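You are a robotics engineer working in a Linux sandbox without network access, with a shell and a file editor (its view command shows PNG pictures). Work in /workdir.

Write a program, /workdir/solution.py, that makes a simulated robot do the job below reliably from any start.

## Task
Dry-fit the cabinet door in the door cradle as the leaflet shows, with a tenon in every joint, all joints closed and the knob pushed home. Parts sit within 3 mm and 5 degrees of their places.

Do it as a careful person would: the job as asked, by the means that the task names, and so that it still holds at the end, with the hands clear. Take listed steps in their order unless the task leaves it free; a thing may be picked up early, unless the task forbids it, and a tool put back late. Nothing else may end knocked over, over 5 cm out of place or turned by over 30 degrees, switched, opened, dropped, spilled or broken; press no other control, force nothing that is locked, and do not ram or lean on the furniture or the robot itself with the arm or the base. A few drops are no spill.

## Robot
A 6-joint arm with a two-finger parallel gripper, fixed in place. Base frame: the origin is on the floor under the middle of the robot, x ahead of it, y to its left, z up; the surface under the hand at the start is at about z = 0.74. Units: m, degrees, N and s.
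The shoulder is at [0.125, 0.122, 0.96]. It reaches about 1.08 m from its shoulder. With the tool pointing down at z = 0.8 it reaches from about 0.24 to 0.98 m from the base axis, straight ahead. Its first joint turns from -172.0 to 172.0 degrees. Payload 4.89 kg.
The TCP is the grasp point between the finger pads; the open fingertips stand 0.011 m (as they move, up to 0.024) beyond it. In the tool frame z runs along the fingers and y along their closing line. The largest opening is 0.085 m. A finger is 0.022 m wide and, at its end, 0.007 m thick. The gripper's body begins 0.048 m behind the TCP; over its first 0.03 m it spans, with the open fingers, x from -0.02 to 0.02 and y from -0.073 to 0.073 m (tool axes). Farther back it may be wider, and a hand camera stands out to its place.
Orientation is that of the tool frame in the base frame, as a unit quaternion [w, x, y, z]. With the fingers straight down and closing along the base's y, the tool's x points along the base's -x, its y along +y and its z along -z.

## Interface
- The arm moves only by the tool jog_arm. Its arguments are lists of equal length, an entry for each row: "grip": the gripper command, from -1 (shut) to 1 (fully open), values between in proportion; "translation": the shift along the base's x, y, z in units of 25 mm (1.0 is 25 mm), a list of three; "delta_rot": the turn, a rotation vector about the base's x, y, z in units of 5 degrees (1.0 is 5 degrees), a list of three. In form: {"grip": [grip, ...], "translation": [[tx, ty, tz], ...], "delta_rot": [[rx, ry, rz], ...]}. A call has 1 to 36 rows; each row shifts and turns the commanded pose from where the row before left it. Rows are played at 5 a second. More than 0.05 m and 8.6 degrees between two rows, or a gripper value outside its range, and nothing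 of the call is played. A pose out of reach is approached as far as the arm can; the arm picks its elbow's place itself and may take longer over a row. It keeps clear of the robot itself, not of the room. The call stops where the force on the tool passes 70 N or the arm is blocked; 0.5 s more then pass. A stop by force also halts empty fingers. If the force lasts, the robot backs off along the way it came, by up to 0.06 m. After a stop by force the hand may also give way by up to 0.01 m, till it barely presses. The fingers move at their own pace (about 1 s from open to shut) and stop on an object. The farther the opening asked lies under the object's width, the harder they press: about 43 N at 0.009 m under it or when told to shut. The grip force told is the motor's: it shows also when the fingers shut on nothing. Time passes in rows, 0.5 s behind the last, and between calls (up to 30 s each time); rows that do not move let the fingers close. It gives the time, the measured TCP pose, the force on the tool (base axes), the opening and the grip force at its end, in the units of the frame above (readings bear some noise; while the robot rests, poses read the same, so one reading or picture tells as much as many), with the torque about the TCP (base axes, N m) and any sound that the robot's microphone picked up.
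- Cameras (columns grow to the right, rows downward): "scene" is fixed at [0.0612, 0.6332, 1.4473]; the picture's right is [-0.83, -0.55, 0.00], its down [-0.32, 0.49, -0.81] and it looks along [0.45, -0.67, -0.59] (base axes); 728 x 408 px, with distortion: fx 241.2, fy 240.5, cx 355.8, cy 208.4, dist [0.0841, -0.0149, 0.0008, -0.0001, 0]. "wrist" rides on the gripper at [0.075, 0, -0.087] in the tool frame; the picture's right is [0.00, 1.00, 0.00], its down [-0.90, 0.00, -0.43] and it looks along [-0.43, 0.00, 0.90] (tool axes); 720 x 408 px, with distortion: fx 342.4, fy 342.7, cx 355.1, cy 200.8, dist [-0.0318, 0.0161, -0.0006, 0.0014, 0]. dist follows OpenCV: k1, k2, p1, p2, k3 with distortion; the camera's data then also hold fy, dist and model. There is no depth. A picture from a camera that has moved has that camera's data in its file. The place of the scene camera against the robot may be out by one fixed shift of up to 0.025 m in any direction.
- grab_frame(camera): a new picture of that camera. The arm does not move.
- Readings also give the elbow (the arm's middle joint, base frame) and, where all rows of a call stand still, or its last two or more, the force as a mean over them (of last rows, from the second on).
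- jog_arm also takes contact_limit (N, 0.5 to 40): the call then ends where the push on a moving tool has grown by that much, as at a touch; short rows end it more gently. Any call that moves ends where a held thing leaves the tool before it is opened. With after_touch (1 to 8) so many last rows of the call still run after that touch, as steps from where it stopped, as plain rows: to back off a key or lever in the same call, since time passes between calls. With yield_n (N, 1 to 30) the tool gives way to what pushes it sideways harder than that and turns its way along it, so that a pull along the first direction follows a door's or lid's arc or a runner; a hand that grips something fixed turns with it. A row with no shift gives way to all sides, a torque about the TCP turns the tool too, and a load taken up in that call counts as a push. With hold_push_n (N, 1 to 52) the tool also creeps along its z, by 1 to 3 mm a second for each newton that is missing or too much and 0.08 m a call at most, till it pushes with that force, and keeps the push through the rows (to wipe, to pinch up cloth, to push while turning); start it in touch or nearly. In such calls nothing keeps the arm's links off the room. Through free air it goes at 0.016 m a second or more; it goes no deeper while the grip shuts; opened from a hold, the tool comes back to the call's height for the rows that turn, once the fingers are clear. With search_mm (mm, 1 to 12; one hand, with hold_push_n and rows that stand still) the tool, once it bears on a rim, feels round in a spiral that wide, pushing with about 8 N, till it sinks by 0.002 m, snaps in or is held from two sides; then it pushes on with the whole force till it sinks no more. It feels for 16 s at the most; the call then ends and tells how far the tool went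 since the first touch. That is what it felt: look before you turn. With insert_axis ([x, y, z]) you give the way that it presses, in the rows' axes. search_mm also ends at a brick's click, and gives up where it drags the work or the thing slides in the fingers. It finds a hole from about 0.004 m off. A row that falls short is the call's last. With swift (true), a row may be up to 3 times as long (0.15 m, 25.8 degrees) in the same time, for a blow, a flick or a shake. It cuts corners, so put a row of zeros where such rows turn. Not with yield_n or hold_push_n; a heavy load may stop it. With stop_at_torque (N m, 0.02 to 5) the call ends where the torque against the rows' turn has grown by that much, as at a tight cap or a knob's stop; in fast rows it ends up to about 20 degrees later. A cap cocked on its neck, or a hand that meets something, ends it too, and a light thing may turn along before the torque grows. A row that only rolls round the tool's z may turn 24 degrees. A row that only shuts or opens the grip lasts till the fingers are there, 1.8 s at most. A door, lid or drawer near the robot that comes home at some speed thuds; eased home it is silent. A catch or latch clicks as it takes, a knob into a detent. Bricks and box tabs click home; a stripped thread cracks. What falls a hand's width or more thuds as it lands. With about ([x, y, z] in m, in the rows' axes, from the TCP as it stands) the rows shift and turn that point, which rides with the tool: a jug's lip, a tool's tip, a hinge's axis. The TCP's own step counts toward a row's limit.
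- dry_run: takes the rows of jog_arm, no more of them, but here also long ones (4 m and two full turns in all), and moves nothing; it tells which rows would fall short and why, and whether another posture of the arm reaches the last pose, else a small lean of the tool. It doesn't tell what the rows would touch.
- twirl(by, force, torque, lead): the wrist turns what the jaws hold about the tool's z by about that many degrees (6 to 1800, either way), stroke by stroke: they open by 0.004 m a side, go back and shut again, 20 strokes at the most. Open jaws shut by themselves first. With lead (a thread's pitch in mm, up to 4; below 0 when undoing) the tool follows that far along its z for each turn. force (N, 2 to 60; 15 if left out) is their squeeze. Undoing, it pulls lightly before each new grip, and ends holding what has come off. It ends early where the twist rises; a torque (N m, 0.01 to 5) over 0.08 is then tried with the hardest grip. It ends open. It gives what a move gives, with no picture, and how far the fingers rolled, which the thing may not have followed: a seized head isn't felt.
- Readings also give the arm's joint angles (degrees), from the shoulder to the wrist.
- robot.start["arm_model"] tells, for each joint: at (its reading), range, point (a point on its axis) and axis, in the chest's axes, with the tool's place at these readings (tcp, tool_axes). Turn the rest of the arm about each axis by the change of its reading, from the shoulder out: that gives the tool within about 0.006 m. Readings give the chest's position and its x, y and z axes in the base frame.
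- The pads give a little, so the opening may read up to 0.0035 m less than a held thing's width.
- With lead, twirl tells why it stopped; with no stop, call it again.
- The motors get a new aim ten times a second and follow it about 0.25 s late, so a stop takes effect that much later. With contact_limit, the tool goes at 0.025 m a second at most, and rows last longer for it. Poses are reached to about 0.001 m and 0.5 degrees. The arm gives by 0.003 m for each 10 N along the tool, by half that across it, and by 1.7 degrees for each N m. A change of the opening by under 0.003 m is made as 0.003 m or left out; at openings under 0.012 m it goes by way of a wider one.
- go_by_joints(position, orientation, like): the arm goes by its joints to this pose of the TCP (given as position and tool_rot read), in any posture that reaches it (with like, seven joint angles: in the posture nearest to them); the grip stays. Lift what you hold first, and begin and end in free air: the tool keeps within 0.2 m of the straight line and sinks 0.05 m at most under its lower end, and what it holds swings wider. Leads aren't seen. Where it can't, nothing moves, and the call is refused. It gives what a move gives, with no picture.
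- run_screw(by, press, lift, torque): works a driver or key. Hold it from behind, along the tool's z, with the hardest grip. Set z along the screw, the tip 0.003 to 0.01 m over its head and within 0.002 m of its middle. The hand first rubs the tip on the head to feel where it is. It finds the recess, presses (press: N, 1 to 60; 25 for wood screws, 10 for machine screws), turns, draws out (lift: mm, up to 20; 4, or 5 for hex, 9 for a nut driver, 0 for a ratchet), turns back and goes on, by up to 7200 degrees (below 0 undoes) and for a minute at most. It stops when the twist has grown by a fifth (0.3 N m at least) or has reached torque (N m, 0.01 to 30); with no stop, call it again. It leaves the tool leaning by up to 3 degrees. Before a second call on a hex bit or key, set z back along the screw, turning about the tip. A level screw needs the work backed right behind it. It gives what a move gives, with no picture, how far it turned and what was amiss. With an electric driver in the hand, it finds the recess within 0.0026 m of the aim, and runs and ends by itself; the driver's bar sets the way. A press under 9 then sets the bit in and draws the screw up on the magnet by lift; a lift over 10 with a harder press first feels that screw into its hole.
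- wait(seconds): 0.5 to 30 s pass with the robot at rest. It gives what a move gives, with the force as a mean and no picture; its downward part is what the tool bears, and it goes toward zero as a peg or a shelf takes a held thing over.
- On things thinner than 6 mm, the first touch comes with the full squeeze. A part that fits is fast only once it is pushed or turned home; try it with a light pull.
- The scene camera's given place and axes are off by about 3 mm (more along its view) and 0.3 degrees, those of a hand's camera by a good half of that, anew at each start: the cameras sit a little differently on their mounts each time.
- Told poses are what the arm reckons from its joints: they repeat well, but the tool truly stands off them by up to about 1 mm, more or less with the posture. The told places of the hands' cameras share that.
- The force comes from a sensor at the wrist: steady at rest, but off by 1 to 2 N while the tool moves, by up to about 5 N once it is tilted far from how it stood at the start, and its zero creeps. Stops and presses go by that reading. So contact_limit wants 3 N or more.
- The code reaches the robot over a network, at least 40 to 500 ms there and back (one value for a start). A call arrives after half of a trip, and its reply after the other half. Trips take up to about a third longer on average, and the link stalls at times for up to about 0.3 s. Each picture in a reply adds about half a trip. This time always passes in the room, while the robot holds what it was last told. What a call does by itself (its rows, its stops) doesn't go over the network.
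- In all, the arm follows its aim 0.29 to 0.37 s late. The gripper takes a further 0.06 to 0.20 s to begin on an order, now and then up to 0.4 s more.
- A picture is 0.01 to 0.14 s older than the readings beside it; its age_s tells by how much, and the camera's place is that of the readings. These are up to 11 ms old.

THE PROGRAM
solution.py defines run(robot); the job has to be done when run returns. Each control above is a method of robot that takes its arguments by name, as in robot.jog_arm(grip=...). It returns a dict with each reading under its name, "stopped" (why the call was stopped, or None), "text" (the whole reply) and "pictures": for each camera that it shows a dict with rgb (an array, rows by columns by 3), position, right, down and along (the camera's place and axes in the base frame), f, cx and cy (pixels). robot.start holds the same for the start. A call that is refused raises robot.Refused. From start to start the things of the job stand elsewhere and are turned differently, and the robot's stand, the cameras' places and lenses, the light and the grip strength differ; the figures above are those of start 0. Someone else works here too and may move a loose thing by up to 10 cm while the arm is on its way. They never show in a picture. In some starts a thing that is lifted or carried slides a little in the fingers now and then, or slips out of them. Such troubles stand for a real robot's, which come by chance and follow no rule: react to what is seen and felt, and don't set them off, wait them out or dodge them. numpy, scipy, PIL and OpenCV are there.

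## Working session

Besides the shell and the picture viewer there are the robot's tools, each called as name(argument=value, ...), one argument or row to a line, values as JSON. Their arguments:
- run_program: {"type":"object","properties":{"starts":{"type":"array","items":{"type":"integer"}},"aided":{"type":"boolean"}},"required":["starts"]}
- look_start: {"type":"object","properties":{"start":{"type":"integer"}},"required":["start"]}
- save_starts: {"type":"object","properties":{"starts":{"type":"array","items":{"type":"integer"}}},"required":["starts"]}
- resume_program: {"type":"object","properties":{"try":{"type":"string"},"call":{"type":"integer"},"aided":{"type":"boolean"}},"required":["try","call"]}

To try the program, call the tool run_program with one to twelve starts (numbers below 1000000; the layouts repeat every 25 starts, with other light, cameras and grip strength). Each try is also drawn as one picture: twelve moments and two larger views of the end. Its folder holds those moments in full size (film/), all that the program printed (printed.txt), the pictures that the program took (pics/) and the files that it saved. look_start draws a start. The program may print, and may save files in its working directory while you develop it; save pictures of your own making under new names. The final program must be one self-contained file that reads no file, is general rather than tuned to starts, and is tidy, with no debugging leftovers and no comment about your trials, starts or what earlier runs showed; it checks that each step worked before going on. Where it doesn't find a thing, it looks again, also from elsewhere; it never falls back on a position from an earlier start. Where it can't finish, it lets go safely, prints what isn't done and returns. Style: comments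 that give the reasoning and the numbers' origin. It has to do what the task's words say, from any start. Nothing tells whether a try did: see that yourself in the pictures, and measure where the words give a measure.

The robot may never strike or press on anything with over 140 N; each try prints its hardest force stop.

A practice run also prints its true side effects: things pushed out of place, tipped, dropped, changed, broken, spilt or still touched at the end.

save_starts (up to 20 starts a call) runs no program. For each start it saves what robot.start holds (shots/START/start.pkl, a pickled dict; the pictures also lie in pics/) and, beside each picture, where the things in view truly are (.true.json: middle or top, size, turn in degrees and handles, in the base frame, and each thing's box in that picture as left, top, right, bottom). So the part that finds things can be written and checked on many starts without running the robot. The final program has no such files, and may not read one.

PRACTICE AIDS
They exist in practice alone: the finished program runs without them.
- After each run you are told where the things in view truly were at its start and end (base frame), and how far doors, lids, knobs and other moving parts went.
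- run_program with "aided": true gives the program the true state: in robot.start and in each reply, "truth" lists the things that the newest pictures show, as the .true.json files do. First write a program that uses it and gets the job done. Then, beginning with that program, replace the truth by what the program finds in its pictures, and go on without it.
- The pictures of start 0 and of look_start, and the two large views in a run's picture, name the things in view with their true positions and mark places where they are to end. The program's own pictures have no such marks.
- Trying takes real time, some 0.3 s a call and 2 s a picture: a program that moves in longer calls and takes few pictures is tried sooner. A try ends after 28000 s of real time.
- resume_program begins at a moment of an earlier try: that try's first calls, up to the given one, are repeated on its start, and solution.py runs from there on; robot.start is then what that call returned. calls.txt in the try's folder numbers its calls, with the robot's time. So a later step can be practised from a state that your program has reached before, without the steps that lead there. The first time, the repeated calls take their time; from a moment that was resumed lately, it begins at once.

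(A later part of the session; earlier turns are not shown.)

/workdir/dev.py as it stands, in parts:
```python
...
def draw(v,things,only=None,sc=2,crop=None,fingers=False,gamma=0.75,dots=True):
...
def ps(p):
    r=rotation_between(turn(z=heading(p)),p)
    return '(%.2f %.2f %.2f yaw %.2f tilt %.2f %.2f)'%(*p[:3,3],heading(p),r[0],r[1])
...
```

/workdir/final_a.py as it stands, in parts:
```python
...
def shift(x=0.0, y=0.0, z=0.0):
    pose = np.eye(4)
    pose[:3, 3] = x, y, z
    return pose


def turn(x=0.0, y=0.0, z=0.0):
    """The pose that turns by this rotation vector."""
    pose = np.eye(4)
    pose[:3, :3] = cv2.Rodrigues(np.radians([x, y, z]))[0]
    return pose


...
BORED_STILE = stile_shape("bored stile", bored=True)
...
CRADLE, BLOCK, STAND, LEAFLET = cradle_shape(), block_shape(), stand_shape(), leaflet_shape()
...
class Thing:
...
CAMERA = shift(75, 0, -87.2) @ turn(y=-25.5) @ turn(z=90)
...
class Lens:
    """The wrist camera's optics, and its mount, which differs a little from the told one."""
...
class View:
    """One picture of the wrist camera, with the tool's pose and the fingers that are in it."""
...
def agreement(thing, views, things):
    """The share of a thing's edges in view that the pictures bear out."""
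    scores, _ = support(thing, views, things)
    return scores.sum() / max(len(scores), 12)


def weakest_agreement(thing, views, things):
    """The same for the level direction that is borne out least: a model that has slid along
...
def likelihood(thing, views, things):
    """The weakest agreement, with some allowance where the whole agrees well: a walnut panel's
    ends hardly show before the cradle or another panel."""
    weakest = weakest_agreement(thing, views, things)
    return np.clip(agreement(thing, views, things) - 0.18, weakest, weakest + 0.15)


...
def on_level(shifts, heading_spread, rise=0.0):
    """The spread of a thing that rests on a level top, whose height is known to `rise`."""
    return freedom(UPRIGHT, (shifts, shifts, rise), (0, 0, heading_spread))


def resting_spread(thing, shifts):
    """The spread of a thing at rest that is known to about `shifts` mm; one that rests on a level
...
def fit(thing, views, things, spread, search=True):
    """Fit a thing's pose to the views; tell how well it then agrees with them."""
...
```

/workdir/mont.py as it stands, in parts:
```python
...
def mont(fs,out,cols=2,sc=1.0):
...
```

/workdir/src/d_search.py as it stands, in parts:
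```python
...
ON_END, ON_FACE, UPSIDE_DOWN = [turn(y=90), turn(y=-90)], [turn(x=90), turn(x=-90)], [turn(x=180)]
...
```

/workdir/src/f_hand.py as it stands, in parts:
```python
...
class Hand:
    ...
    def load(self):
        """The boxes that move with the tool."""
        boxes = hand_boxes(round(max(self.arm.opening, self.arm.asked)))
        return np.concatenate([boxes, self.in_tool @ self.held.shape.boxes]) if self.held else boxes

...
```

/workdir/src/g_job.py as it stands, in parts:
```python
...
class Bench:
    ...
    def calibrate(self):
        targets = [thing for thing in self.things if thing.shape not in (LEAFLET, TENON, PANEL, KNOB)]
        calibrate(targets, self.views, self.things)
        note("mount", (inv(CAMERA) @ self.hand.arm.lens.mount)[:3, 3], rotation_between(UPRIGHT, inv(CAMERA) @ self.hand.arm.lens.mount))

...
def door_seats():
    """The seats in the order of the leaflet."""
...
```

View /workdir/runs/059_start19/film.png

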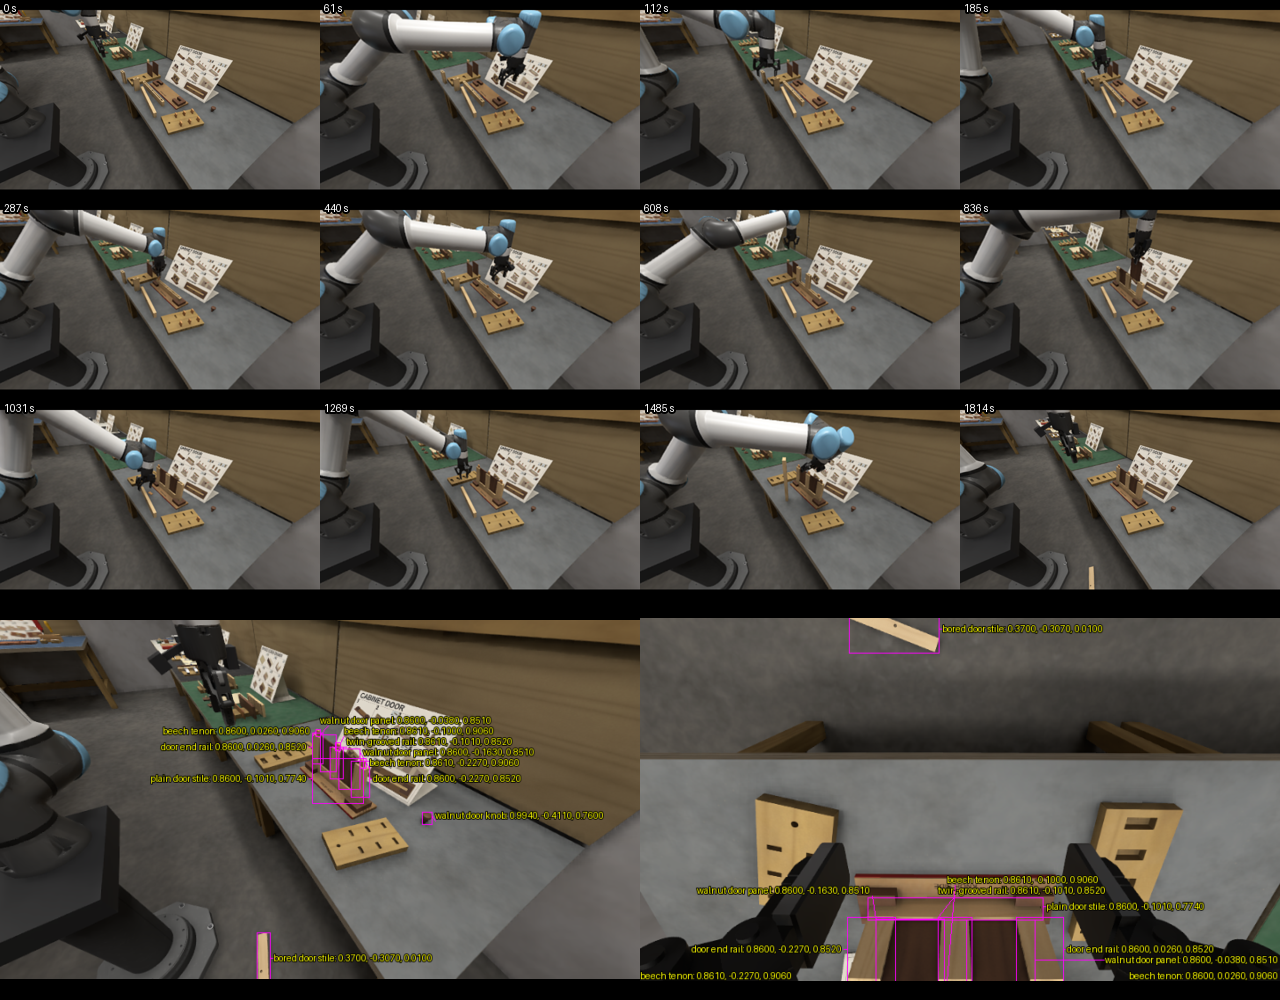

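```bash
cd /workdir; ls runs/059_start19 runs/059_start19/film; ls runs/059_start19/pics | wc -l; ls runs/059_start19/pics | tail -3; head -5 runs/059_start19/calls.txt; grep -v "s jog_arm$\|s grab_frame$" runs/059_start19/calls.txt | head; cat mont.py; ls runs/059_start19/pics/*.png | sed 's/.*\///' | tr '\n' ' ' | cut -c1-600
```

```text
runs/059_start19:
calls.txt
film
film.png
pics
printed.txt
solution.py

runs/059_start19/film:
00_0s.png
01_61s.png
02_112s.png
03_185s.png
04_287s.png
05_440s.png
06_608s.png
07_836s.png
08_1031s.png
09_1269s.png
10_1485s.png
11_1814s.png
514
993_wrist.png
996_wrist.json
996_wrist.png
1 1.5 s jog_arm
2 6.4 s jog_arm
3 7.3 s jog_arm
4 7.4 s grab_frame
5 9.7 s jog_arm
import cv2,glob,sys,numpy as np
def mont(fs,out,cols=2,sc=1.0):
    ims=[]
    for f in fs:
        im=cv2.imread(f) if isinstance(f,str) else f
        im=cv2.resize(im,None,fx=sc,fy=sc,interpolation=cv2.INTER_CUBIC if sc>1 else cv2.INTER_AREA)
        if isinstance(f,str): cv2.putText(im,'/'.join(f.split('/')[-3::2]),(5,18),0,0.55,(0,255,255),1)
        ims.append(im)
    h=max(i.shape[0] for i in ims); w=max(i.shape[1] for i in ims)
    ims=[np.pad(i,((0,h-i.shape[0]),(0,w-i.shape[1]),(0,0))) for i in ims]
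    while len(ims)%cols: ims.append(np.zeros_like(ims[0]))
    cv2.imwrite(out,np.vstack([np.hstack(ims[i:i+cols]) for i in range(0,len(ims),cols)]))
if __name__=='__main__':
    mont(sys.argv[4:],sys.argv[1],int(sys.argv[2]),float(sys.argv[3]))
000_scene.png 000_wrist.png 005_wrist.png 008_wrist.png 012_wrist.png 015_wrist.png 019_wrist.png 022_wrist.png 026_wrist.png 029_wrist.png 033_wrist.png 036_wrist.png 040_wrist.png 043_wrist.png 047_wrist.png 050_wrist.png 054_wrist.png 058_wrist.png 062_wrist.png 065_wrist.png 069_wrist.png 072_wrist.png 077_wrist.png 082_wrist.png 086_wrist.png 090_wrist.png 095_wrist.png 099_wrist.png 1001_wrist.png 1006_wrist.png 1010_wrist.png 1013_wrist.png 1016_wrist.png 1019_wrist.png 1022_wrist.png 1025_wrist.png 102_wrist.png 1032_wrist.png 1036_wrist.png 1041_wrist.png 1044_wrist.png 1047_wrist.png
```

```bash
cd /workdir; cat > seq.py <<'E'
import sys,glob,json,cv2,numpy as np
from mont import mont
run,t0,t1,step,cols,sc=sys.argv[1],float(sys.argv[2]),float(sys.argv[3]),int(sys.argv[4]),int(sys.argv[5]),float(sys.argv[6])
T={int(l.split()[0]):float(l.split()[1]) for l in open(f'runs/{run}/calls.txt')}
fs=sorted(glob.glob(f'runs/{run}/pics/*_wrist.png'),key=lambda f:int(f.split('/')[-1].split('_')[0]))
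ims=[]
for f in fs:
    n=int(f.split('/')[-1].split('_')[0])-1
    if n in T and t0<=T[n]<=t1:
        j=json.load(open(f[:-3]+'json')); print(n,T[n],np.round(np.array(j['position'])*1000),np.round(j['along'],2)) if len(sys.argv)>7 else 0
        im=cv2.imread(f); cv2.putText(im,f'{n} {T[n]:.0f}s',(5,40),0,1.4,(0,255,255),3); ims.append(im)
mont(ims[::step],'pics/seq.png',cols,sc); print(len(ims))
E
python3 seq.py 059_start19 1230 1620 1 6 0.4 v
```

```text
943 1232.7 [ 824. -237. 1042.] [-0.    0.31 -0.95]
948 1238.1 [ 894. -237. 1042.] [ 0.    0.31 -0.95]
954 1245.6 [ 804. -428.  943.] [ 0.08  0.3  -0.95]
957 1249.0 [ 871. -445.  943.] [ 0.08  0.3  -0.95]
960 1251.3 [ 827. -482.  930.] [ 0.07  0.3  -0.95]
969 1259.1 [ 860. -289. 1096.] [ 0.    0.31 -0.95]
992 1284.5 [ 824. -236. 1062.] [ 0.01  0.31 -0.95]
995 1288.3 [ 893. -236. 1062.] [ 0.01  0.31 -0.95]
1000 1299.6 [ 586. -128. 1043.] [-0.08  0.45 -0.89]
1005 1304.1 [ 847. -184. 1058.] [-0.07  0.45 -0.89]
1009 1309.7 [ 825.   10. 1062.] [-0.    0.43 -0.9 ]
1012 1313.0 [ 895.   10. 1063.] [-0.    0.43 -0.9 ]
1015 1321.1 [ 894. -118. 1061.] [ 0.    0.43 -0.9 ]
1018 1327.4 [ 824. -116. 1062.] [ 0.    0.43 -0.9 ]
1021 1329.3 [ 825. -245. 1062.] [ 0.    0.43 -0.9 ]
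1024 1332.6 [ 894. -244. 1062.] [ 0.    0.43 -0.9 ]
1031 1341.7 [665.   5. 937.] [ 0.08  0.43 -0.9 ]
1035 1345.7 [733.  -8. 935.] [ 0.08  0.43 -0.9 ]
1040 1356.8 [ 684. -273.  936.] [ 0.08  0.42 -0.9 ]
1043 1358.6 [ 613. -259.  936.] [ 0.08  0.42 -0.9 ]
1046 1362.8 [ 656. -223.  913.] [ 0.08  0.42 -0.9 ]
1058 1378.1 [ 758.   70. 1091.] [ 0.43 -0.04 -0.9 ]
1061 1382.8 [ 739.  -86. 1092.] [ 0.43 -0.05 -0.9 ]
1064 1386.8 [ 720. -243. 1090.] [ 0.43 -0.05 -0.9 ]
1067 1389.6 [ 672. -171. 1090.] [ 0.13  0.41 -0.9 ]
1070 1393.0 [ 890. -244. 1092.] [ 0.12  0.41 -0.9 ]
1077 1409.8 [736.  23. 986.] [ 0.3  -0.04 -0.95]
1082 1419.2 [724. -83. 986.] [ 0.3  -0.04 -0.95]
1085 1423.7 [ 711. -189.  986.] [ 0.3  -0.03 -0.95]
1091 1429.9 [ 909.   15. 1034.] [-0.09 -0.41 -0.91]
1096 1436.5 [ 692.  -18. 1000.] [-0.1  -0.42 -0.9 ]
1101 1443.5 [ 907.  -49. 1043.] [-0.11 -0.42 -0.9 ]
1106 1449.9 [ 678.  -63. 1038.] [-0.12 -0.41 -0.9 ]
1111 1455.5 [734.  55. 911.] [-0.   -0.05 -1.  ]
1116 1462.1 [ 738. -214.  911.] [ 0.   -0.06 -1.  ]
1120 1469.9 [ 808. -204. 1071.] [ 0.   -0.05 -1.  ]
1125 1476.8 [770. -67. 910.] [ 0.   -0.04 -1.  ]
1137 1488.2 [573. -13. 900.] [ 0.86 -0.5   0.06]
1145 1495.0 [ 758.   28. 1030.] [ 0.21 -0.21 -0.95]
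1150 1505.1 [ 621. -191. 1032.] [ 0.2  -0.22 -0.96]
1155 1508.4 [ 797.   87. 1025.] [ 0.2  -0.21 -0.96]
1160 1514.2 [ 583. -250. 1035.] [ 0.2  -0.22 -0.96]
1165 1521.8 [ 739.   -8. 1014.] [ 0.2  -0.21 -0.96]
1170 1527.4 [ 643. -158. 1028.] [ 0.2  -0.21 -0.96]
1175 1535.8 [ 829.  140. 1041.] [ 0.2  -0.22 -0.96]
1180 1547.0 [ 551. -301. 1040.] [ 0.2  -0.21 -0.96]
1186 1552.9 [ 894.  -20. 1063.] [ 0.    0.34 -0.94]
1191 1562.5 [ 825.  -20. 1062.] [-0.01  0.33 -0.94]
1197 1577.2 [ 825. -149. 1062.] [ 0.    0.34 -0.94]
1200 1580.5 [ 887. -146. 1062.] [ 0.    0.34 -0.94]
1205 1584.8 [ 823. -257. 1082.] [-0.    0.33 -0.94]
1208 1587.5 [ 819. -272. 1062.] [-0.    0.33 -0.94]
1212 1593.2 [ 565. -229.  974.] [ 0.47  0.81 -0.34]
1215 1596.5 [ 624. -265.  973.] [ 0.47  0.82 -0.33]
1218 1599.0 [ 623. -263. 1244.] [ 0.47  0.82 -0.33]
1221 1600.9 [ 562. -228. 1244.] [ 0.47  0.81 -0.33]
1225 1606.3 [ 651.   84. 1090.] [ 0.26 -0.03 -0.96]
1228 1609.7 [ 635.  -73. 1091.] [ 0.26 -0.03 -0.96]
58
```

View /workdir/pics/seq.png

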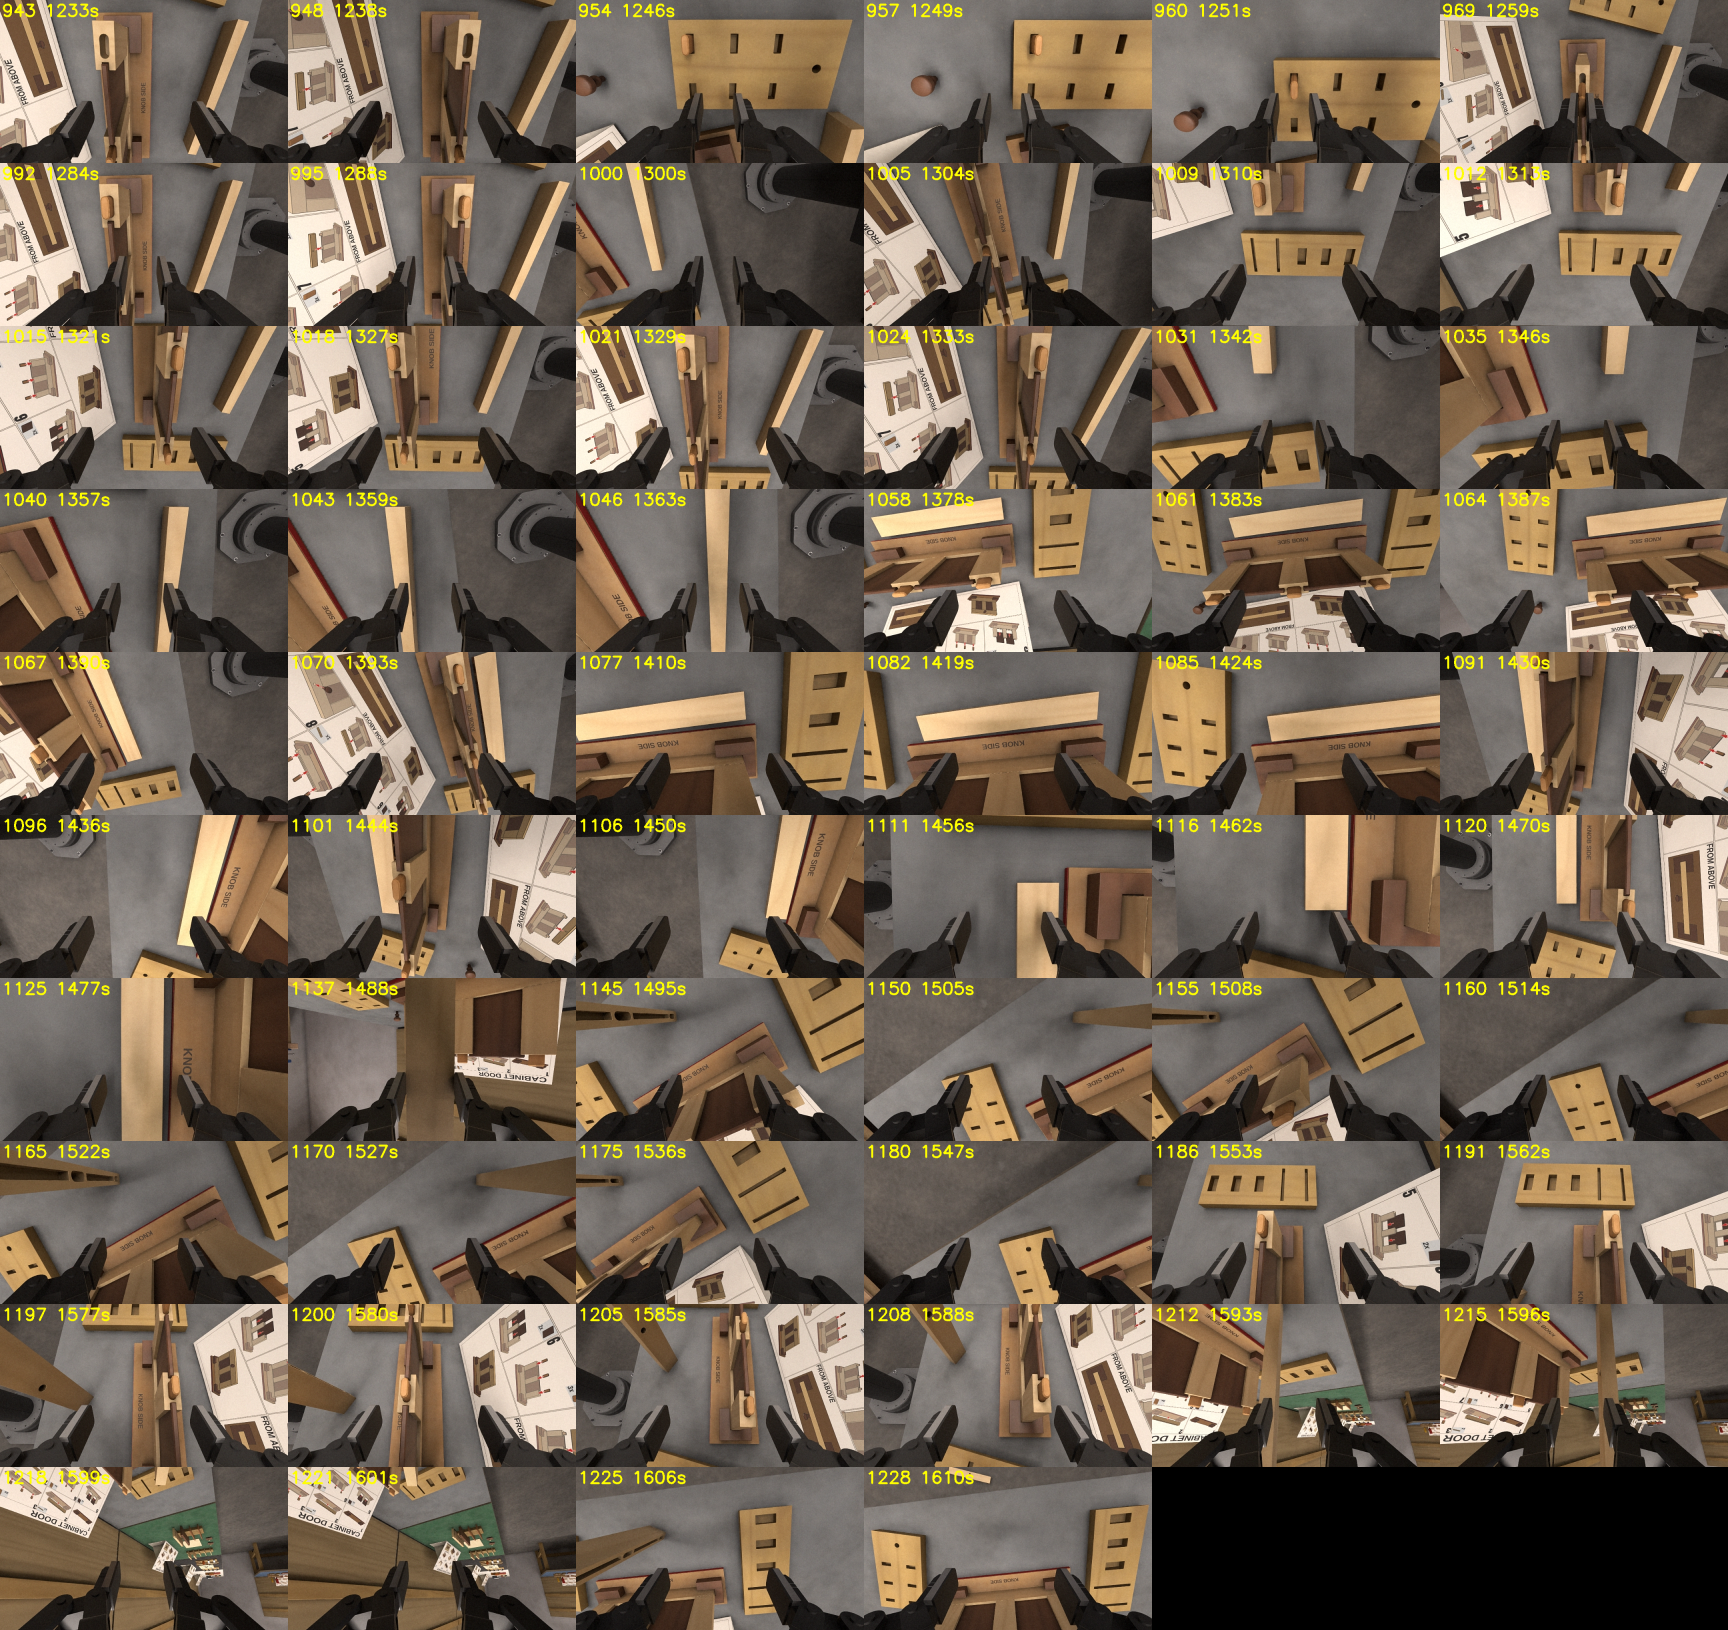

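```bash
cd /workdir; for f in $(grep -l "fell .*stile\|lost .*stile" runs/0[3-5]*/log.txt); do d=$(dirname $f); r=$(basename $d); echo -n "${r%%_*} "; python3 logs.py ${r%%_*} ${r##*start} | tr '|' '\n' | grep -E "^(ps|bs)" | tr '\n' '|' | cut -c1-420; echo; done; cat inj.py; cat rec.py | head -60
```

```text
038 
038 
038 
038 
041 
041 
041 
041 
052 ps hd1|bs SLIP@1128 <fell@1128> <found 449,-214,763 up -0.0 0.0 1.0 s0.83 @1163>|bs hd-0|

_R=[]
def INJECT(job,seat):
    if not _R: _R.append(np.random.default_rng(int(abs(job.cradle.place[1])*1000)))
    u,share=_R[0].random(2)
    p={TENON:0.25*('upper' in seat.name),PANEL:0.25,END_RAIL:0.3,TWIN_RAIL:0.3,PLAIN_STILE:0.0,BORED_STILE:0.5,KNOB:0.0}[seat.shape]
    return 0.25+0.65*share if u<p else None
from dev import *
import json,os
SH={s.name:s for s in (PLAIN_STILE,BORED_STILE,END_RAIL,TWIN_RAIL,TENON,PANEL,KNOB,CRADLE,BLOCK,STAND,LEAFLET)}
class Run:
    def __init__(s,name):
        s.d=sorted(glob.glob(f'/workdir/runs/*{name}*'))[-1]; s.R=pickle.load(open(s.d+'/rec.pkl','rb')); s.rec=s.R['rec']
        s.files=sorted(glob.glob(s.d+'/pics/*_wrist.png'),key=lambda f:int(os.path.basename(f).split('_')[0]))[-len(s.R['views']):]; s.cache={}; s.lens=None
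    def view(s,i):
        if i not in s.cache:
            f=s.files[i]; pic=json.load(open(f[:-3]+'json')); pic['rgb']=cv2.imread(f)[...,::-1].copy()
            if s.lens is None: s.lens=Lens(pic); s.lens.mount=s.R['mount']
            v=View(s.lens,pic,s.R['views'][i]['tool'][:3,3],85); v.fingers=s.R['views'][i]['fingers']; v.held_boxes=s.R['views'][i].get('held',v.held_boxes); v.rgb=pic['rgb']; v.id=i; s.cache[i]=v
        return s.cache[i]
    def scene(s,k):
        r=s.rec[k]; t=Thing(SH[r['name']],r['after']); V=[s.view(i) for i in r['views']]
        for v in V: v.held=t if r.get('held') else None
        return t,V,[Thing(SH[n],p) for n,p in r['things']]
    def list(s,by=None,a=0,b=None):
        for k,r in list(enumerate(s.rec))[a:b]:
            if by and r['by'] not in by: continue
            d=inv(r['before'])@r['after']
            print(k,'c%d'%r['call'],r['by'],r['name'],'v%d'%r['views'][-1],'%.2f'%r['score'],np.round(r['after'][:3,3],1),'d',d[:3,3],rotation_between(UPRIGHT,d))
    def show(s,ks,out='pics/m1.png',cols=3,size=(240,170),sc=2,last=2,at=None,**kw):
        ims=[]
        for k in ks:
            t,V,T=s.scene(k)
            for v in V[-last:]:
                tr=Tracks(v,t,T,2); c=at if at is not None else tr.points.mean(0) if tr.count else t.place
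                im=draw(v,T,[t],sc=sc,crop=(c,*size),**kw); cv2.putText(im,f'{k} v{v.id}',(4,16),0,0.55,(0,255,255),1); ims.append(im)
        mont(ims,out,cols,1)
```

```bash
cd /workdir; python3 - <<'E'
from mont import mont
mont([f'runs/059_start19/pics/{n+1}_wrist.png' for n in (1137,1212,1215,1218,1225,1228)],'pics/seq.png',2,0.9)
E
```

```text
(no output)
```

View /workdir/pics/seq.png

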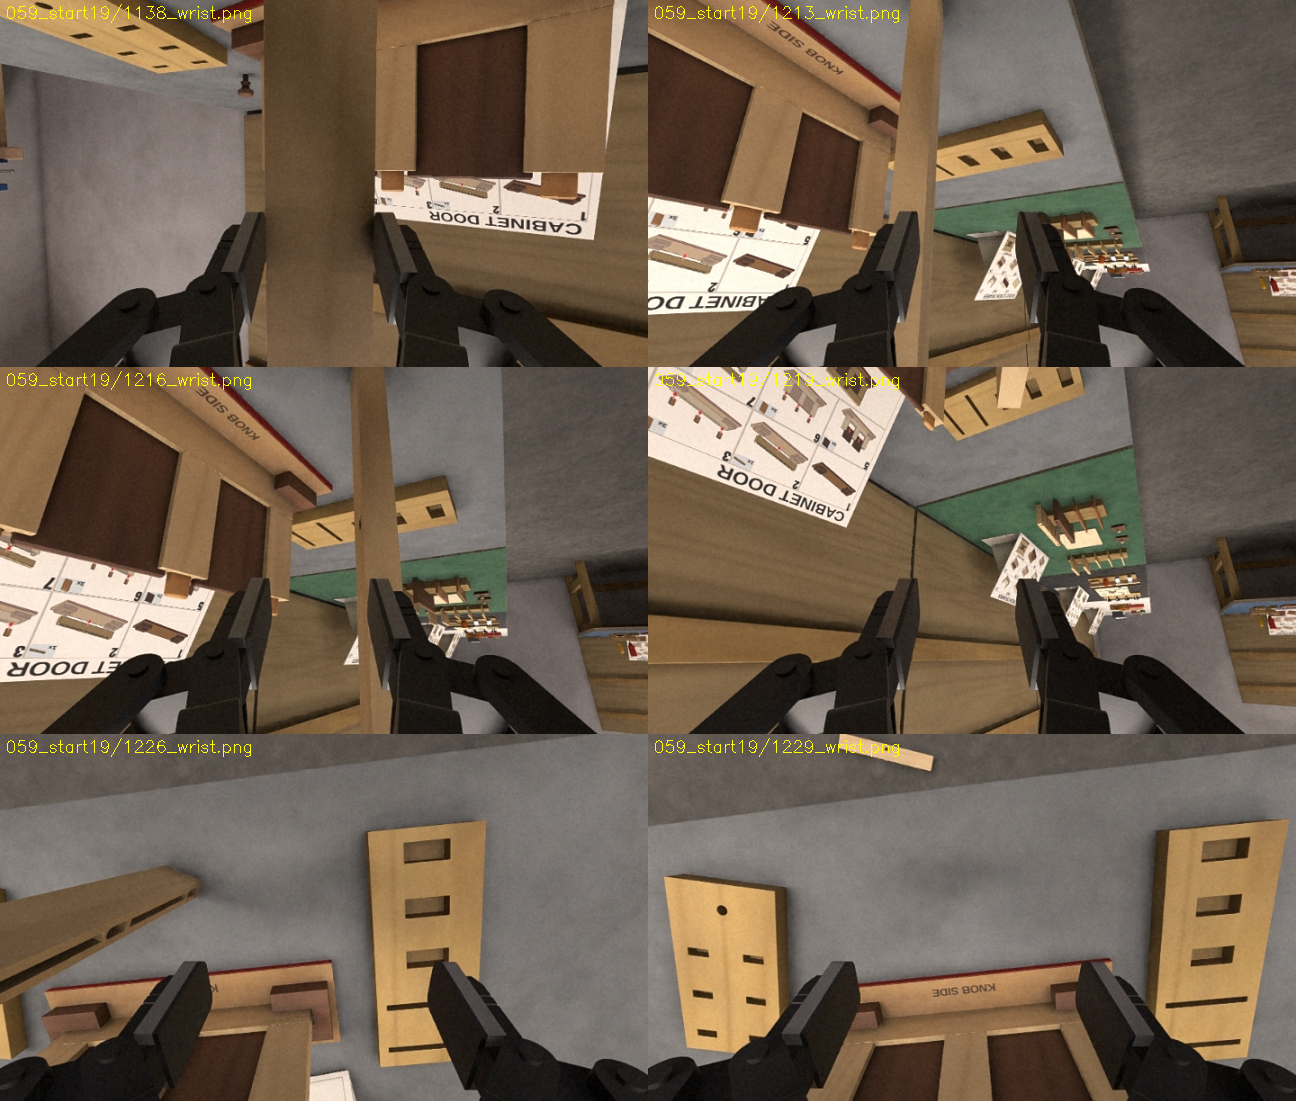

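```bash
cd /workdir; for f in $(grep -l "fell .*stile\|lost .*stile" runs/0[3-5]*/log.txt); do echo $f; grep -E "stile|park|hold|grip|failed|check" $f | grep -A14 -m1 "fell .*stile" | cut -c1-130; done 2>&1 | head -120; cat dev.py | head -50
```

```text
runs/038_start25/log.txt
127 fell plain stile [737.03 -97.61 917.71]
159 found plain stile [814.59 -89.15 762.58] [0.00 0.00 1.00] 0.90
183 grip 20.10 20.00 [-0.10 -0.52 0.67]
185 fell plain stile [814.32 -89.21 917.97]
218 found plain stile [814.46 -90.00 762.50] [0.00 0.00 1.00] 0.88
242 grip 20.10 20.00 [0.22 -0.34 0.01]
248 hold 0.92 0.92 [-0.31 0.23 -0.17] [0.00 -0.03 0.17]
248 failed READY 2
253 hold 0.91 0.91 [0.02 0.01 -0.06] [0.00 0.05 -0.01]
279 grip 27.70 27.60 [-0.14 0.03 -0.80]
375 failed FAIL the knob is lost ['gyms', 'gym', 'recover']
391 grip 6.10 6.00 [-0.28 0.40 0.32]
412 holder [770.59 199.82 810.04] 0.16
452 grip 6.10 6.00 [-1.07 -0.18 -0.76]
458 hold 0.50 0.75 [-3.60 -0.40 13.81] [0.24 1.90 -0.56]
runs/038_start29/log.txt
129 fell plain stile [708.67 -64.55 916.99]
162 found plain stile [465.64 269.25 743.94] [-0.01 -0.97 -0.25] 0.14
218 found plain stile [510.69 -48.67 750.31] [-0.00 1.00 -0.00] 0.90
218 park plain stile 9.57 [559.52 -34.55 890.00] [-1.00 0.00 0.00]
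248 grip 44.90 45.00 [-0.23 0.71 0.12]
254 hold 0.97 0.97 [-0.20 0.26 0.20] [0.17 -0.04 -0.17]
285 grip 19.90 20.00 [0.11 -0.43 -0.10]
291 hold 0.97 0.97 [-0.01 0.21 -0.23] [0.14 0.14 -0.12]
291 failed READY 2
293 fell plain stile [622.30 -42.85 1038.51]
328 found plain stile [521.09 -157.79 750.06] [0.00 1.00 0.00] 0.86
328 park plain stile 9.71 [559.61 -577.64 890.00] [1.00 0.00 0.00]
357 grip 44.90 45.00 [0.34 -0.76 -0.28]
363 hold 0.93 0.94 [-0.08 0.11 0.07] [-0.00 -0.05 0.00]
397 grip 19.90 20.00 [0.30 -0.47 -0.15]
runs/038_start31/log.txt
132 fell plain stile [707.78 14.05 916.97]
169 found plain stile [652.83 27.40 762.47] [0.00 0.00 1.00] 0.92
193 grip 19.80 20.00 [-0.17 0.05 -0.31]
199 hold 0.93 0.93 [0.06 0.17 0.09] [0.01 0.05 0.11]
199 failed READY 1
201 fell plain stile [652.28 27.42 918.06]
237 found plain stile [663.22 23.58 762.74] [-0.00 -0.00 1.00] 0.92
261 grip 19.80 20.00 [-0.48 0.51 -0.46]
267 hold 0.92 0.92 [0.11 0.05 0.20] [-0.00 -0.02 0.20]
267 failed READY 2
272 hold 0.93 0.93 [-0.00 0.02 0.01] [-0.01 -0.02 0.00]
297 grip 27.50 27.60 [0.37 -0.47 -0.29]
356 grip 27.50 27.60 [0.47 0.43 0.19]
413 grip 27.50 27.60 [0.06 -0.21 0.29]
509 failed FAIL the knob is lost ['gyms', 'gym', 'recover']
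runs/038_start36/log.txt
130 fell plain stile [732.13 -44.76 918.34]
166 found plain stile [680.04 -75.40 762.31] [0.00 -0.00 1.00] 0.91
190 grip 20.00 20.00 [1.01 -0.11 -0.17]
196 hold 0.95 0.95 [-0.00 0.06 -0.13] [0.00 -0.01 0.11]
196 failed READY 1
201 hold 0.96 0.97 [0.06 -0.00 -0.00] [-0.00 0.00 -0.01]
297 park knob 8.68 [609.81 -497.65 760.00] [0.00 0.00 -1.00]
315 grip 27.60 27.60 [-0.06 -0.29 0.36]
319 hold 0.84 0.86 [-0.44 0.08 0.84] [-0.09 -0.45 0.00]
327 park knob 8.83 [609.81 -497.65 760.00] [0.00 0.00 -1.00]
345 grip 27.60 27.60 [0.11 0.35 0.46]
349 hold 0.85 0.85 [-0.67 0.08 0.00] [-0.02 -0.09 0.00]
356 park knob 8.75 [609.81 -497.65 760.00] [0.00 0.00 -1.00]
375 grip 27.60 27.60 [-0.40 0.74 0.09]
379 hold 0.83 0.84 [-0.47 0.08 0.64] [-0.06 -0.30 0.00]
runs/041_start26/log.txt
runs/041_start28/log.txt
runs/041_start31/log.txt
runs/041_start34/log.txt
runs/052_start82/log.txt
1128 fell bored stile [449.98 -214.15 867.63]
1145 holder [0.38 0.49 0.36 0.37 0.17 0.15 0.00] [658.63 -100.73 931.25]
1145 holder [] False
1163 found bored stile [448.96 -213.81 762.73] [-0.00 0.00 1.00] 0.83
1174 plan bored stile 3.62 [-0.00 -31.20 20.00 -35.00]
1220 grip 20.20 20.00 [-0.54 0.36 0.06]
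1225 hold 0.74 0.76 [-0.03 0.40 0.32] [0.02 -0.14 0.05]
1252 check 0.85 [-0.08 0.16 -0.07] [0.18 0.04 -0.02]
1283 grip 27.70 27.60 [0.99 -0.17 0.09]
1289 hold 0.72 0.74 [-0.10 0.10 0.53] [0.03 -0.11 -0.06]
1443 failed the knob does not go in
1448 hold 0.70 0.71 [0.04 0.10 -0.02] [0.01 -0.00 -0.03]
1491 grip 27.70 27.60 [-0.36 -0.38 0.17]
1512 holder [0.18 0.18 0.17 0.18 0.18] [642.67 -103.08 937.87]
1512 holder [] False
import pickle,glob,cv2,numpy as np,sys,time
def load(files=None):
    g={'note':lambda *a:None}
    src=''.join(open(f).read() for f in sorted(glob.glob('/workdir/src/[a-y]_*.py')))
    exec(compile(src,'solution_src','exec'),g); open('/tmp/solution_src','w').write(src); return g
globals().update({k:v for k,v in load().items() if not k.startswith('__')})
from mont import mont
def old_views(run):
    S=pickle.load(open(f'/workdir/runs/{run}/shots.pkl','rb')); S=[s for s in S if s['pic']['rgb'].shape[1]==720]; lens=Lens(S[0]['pic']); V=[]
    for s in S:
        v=View(lens,s['pic'],np.array(s['last']['position'])*1000,s['last']['grip_width']*1000); v.rgb=s['pic']['rgb']; v.truth=s['rd'].get('truth'); v.tag=s['tag']; V.append(v)
    return V
def draw(v,things,only=None,sc=2,crop=None,fingers=False,gamma=0.75,dots=True):
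    im=cv2.resize(v.rgb[...,::-1],None,fx=sc,fy=sc,interpolation=cv2.INTER_CUBIC); im=(255*(im/255.)**gamma).astype(np.uint8)
    for t in (things if only is None else only) if dots else []:
        tr=Tracks(v,t,things,2)
        if not tr.count: continue
        o,s=tr.nearest(2)
        for u,q in zip(tr.pixels,s*np.exp(-0.5*(o/0.8)**2)): cv2.circle(im,tuple(((u+.5)*sc-.5).round().astype(int)),1,(0,255,0) if q>0.4 else (0,0,255),-1)
    if fingers:
        for b in v.fingers: cv2.polylines(im,[cv2.convexHull((v.project(corners(b))*sc).astype(np.int32))],True,(255,255,0),1)
    if crop is not None:
        u=v.project(np.array([crop[0]],float))[0]; w,h=crop[1:]; x=int(np.clip(u[0]-w/2,0,720-w)*sc); y=int(np.clip(u[1]-h/2,0,408-h)*sc); im=im[y:y+int(h*sc),x:x+int(w*sc)]
    return im
def ps(p):
    r=rotation_between(turn(z=heading(p)),p)
    return '(%.2f %.2f %.2f yaw %.2f tilt %.2f %.2f)'%(*p[:3,3],heading(p),r[0],r[1])
np.set_printoptions(precision=2,suppress=True,linewidth=150)
```

```bash
cd /workdir; cat runs/059_start19/pics/1213_wrist.json | head -30; cat > t12.py <<'E'
from dev import *
import json
d='runs/059_start19/pics/'
lens=None
def view(n,op=85):
    global lens
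    f=f'{d}{n:03d}_wrist.'; pic=json.load(open(f+'json')); pic['rgb']=cv2.imread(f+'png')[...,::-1].copy()
    lens=lens or Lens(pic)
    axes=np.array([pic['right'],pic['down'],pic['along']]).T; R=axes@CAMERA[:3,:3].T
    v=View(lens,pic,np.array(pic['position'])*1000-R@CAMERA[:3,3],op); v.rgb=pic['rgb']; v.id=n; return v
ns=sorted(int(f.split('/')[-1].split('_')[0]) for f in glob.glob(d+'*_wrist.png'))
V=[view(n) for n in ns[1:17]]
cr=Thing(CRADLE,shift(860,-100,740)@turn(z=-90)); T=[cr,Thing(STAND,shift(806,189,752)@turn(z=-91))]
for t in T: print(fit(t,V,T,on_level(2,1)))
calibrate([cr],V,T); print(ps(cr.pose),(inv(CAMERA)@lens.mount)[:3,3])
for s in door_seats()[:-2]: T.append(Thing(s.shape,cr.pose@s.pose))
A=[view(n+1) for n in (1145,1150,1155,1160,1165,1170,1175,1180,1197,1200,1205,1208)]
B=[view(n+1,40) for n in (1212,1215,1218,1221)]
best=[]
for yaw in range(0,360,180):
  for e in ON_END:
    st=Thing(BORED_STILE,shift(680,-85,890)@turn(z=yaw+60)@e)
    for k in range(3): s=fit(st,A,T,on_level(12/(1+3*k),5/(1+k),0.3))
    best.append((s,st.pose)); print(s,st.place,st.pose[:3,1])
st.pose=max(best,key=lambda b:b[0])[1]; p=st.pose
print(agreement(st,B,T),weakest_agreement(st,B,T),likelihood(st,B,T))
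print(fit(st,B,T,resting_spread(st,2)),weakest_agreement(st,B,T),likelihood(st,B,T),st.place)
mont([draw(v,T,[st],sc=1) for v in B],'pics/seq.png',2,1)
E
python3 t12.py
```

```text
{"position": [0.5646, -0.2288, 0.974], "right": [-0.8665, 0.4993, -0.0043], "down": [0.1656, 0.2956, 0.9409], "along": [0.471, 0.8145, -0.3387], "f": 342.4, "cx": 355.1, "cy": 200.8, "fy": 342.7, "dist": [-0.0318, 0.0161, -0.0006, 0.0014, 0], "model": "radial", "age_s": 0.046}0.6742780474918737
0.5754144868045561
(859.31 -99.98 740.00 yaw -90.01 tilt 0.00 0.00) [ 0.64 -0.14  2.88]
0.539857094856478 [689.48 -80.22 891.09] [-0.86  0.51  0.  ]
0.8307691478502569 [689.46 -80.21 891.2 ] [-0.86  0.5   0.  ]
0.8255426780925406 [689.47 -80.21 891.15] [ 0.86 -0.5   0.  ]
0.5600822348144097 [689.48 -80.21 891.11] [ 0.86 -0.51  0.  ]
0.6330429090415887 0.5537282490643093 0.5537282490643093
0.7528043706388117 0.7159626350980518 0.7159626350980518 [689.17 -80.   890.82]
```

View /workdir/pics/seq.png

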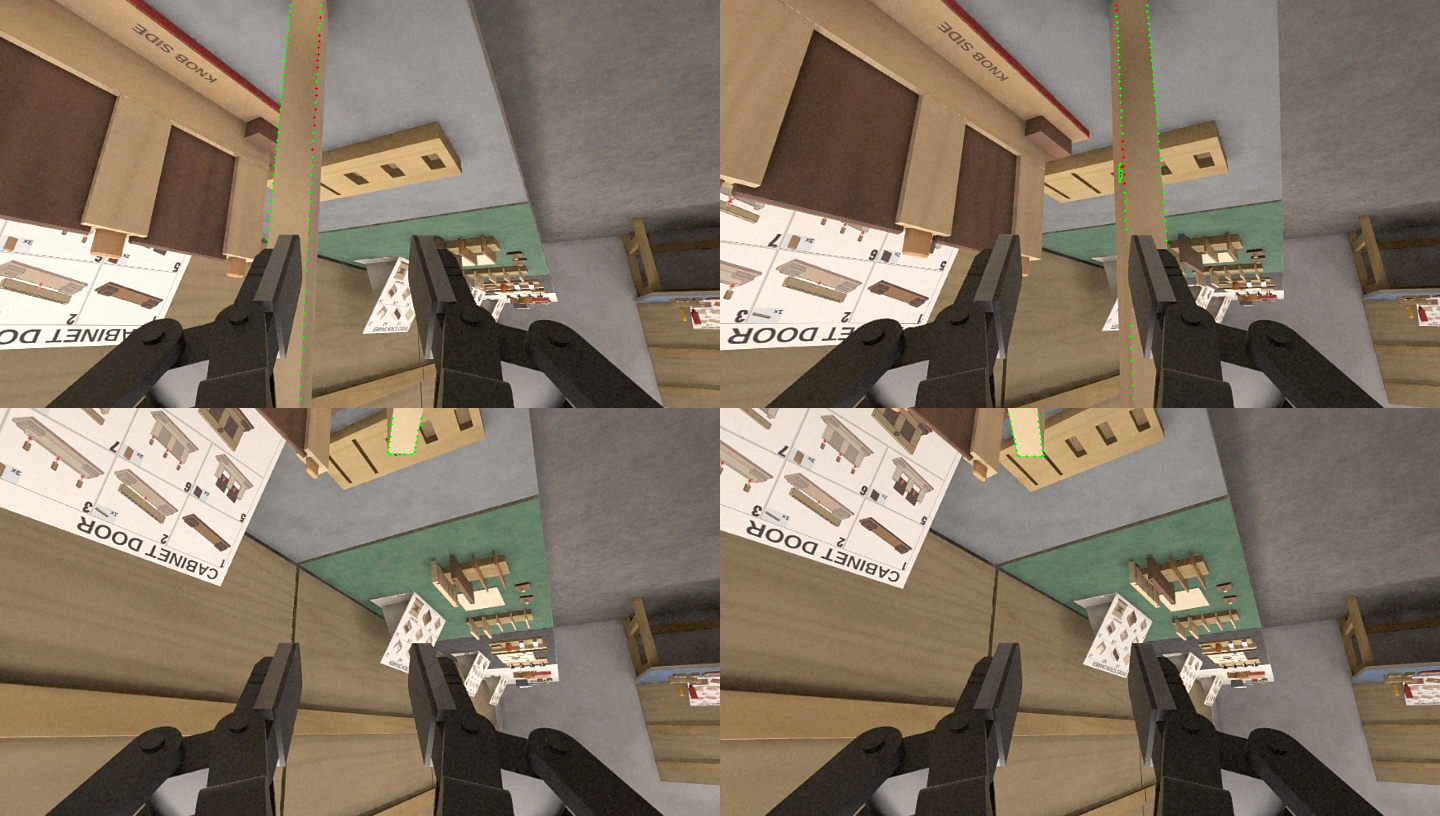

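```bash
cd /workdir; cat >> t12.py <<'E'
for dz in (0,3,6,7):
    st.pose=shift(z=dz)@p; print(dz,fit(st,B,T,resting_spread(st,2)),likelihood(st,B,T),st.place)
for tilt in (1,2,3):
    st.pose=shift(z=6)@p@turn(y=tilt); print('tilt',tilt,fit(st,B,T,resting_spread(st,2)),likelihood(st,B,T),st.place)
for tilt in (0.5,1,1.4):
    st.pose=shift(z=6)@p@turn(z=tilt); print('roll',tilt,fit(st,B,T,resting_spread(st,2)),likelihood(st,B,T),st.place)
E
python3 t12.py | tail -10
```

```text
0 0.7528043706388117 0.7159626350980518 [689.17 -80.   890.82]
3 0.66152351048019 0.4944563310621463 [689.3  -80.04 893.8 ]
6 0.5935626624478931 0.4213160203628177 [689.32 -79.95 897.  ]
7 0.5770272040589266 0.44496985414521745 [689.18 -79.9  898.13]
tilt 1 0.495510630363024 0.3646539065739578 [689.63 -79.72 896.95]
tilt 2 0.7698630241490553 0.7553214998709519 [689.14 -79.87 890.81]
tilt 3 0.5399966523871234 0.35999665238712336 [689.89 -79.09 895.38]
roll 0.5 0.44683970305265414 0.2967449405390965 [689.42 -79.65 897.17]
roll 1 0.3056390150011341 0.18956799357194812 [688.76 -82.27 897.09]
roll 1.4 0.27119458965785787 0.19532540499187326 [689.01 -81.35 897.09]
```

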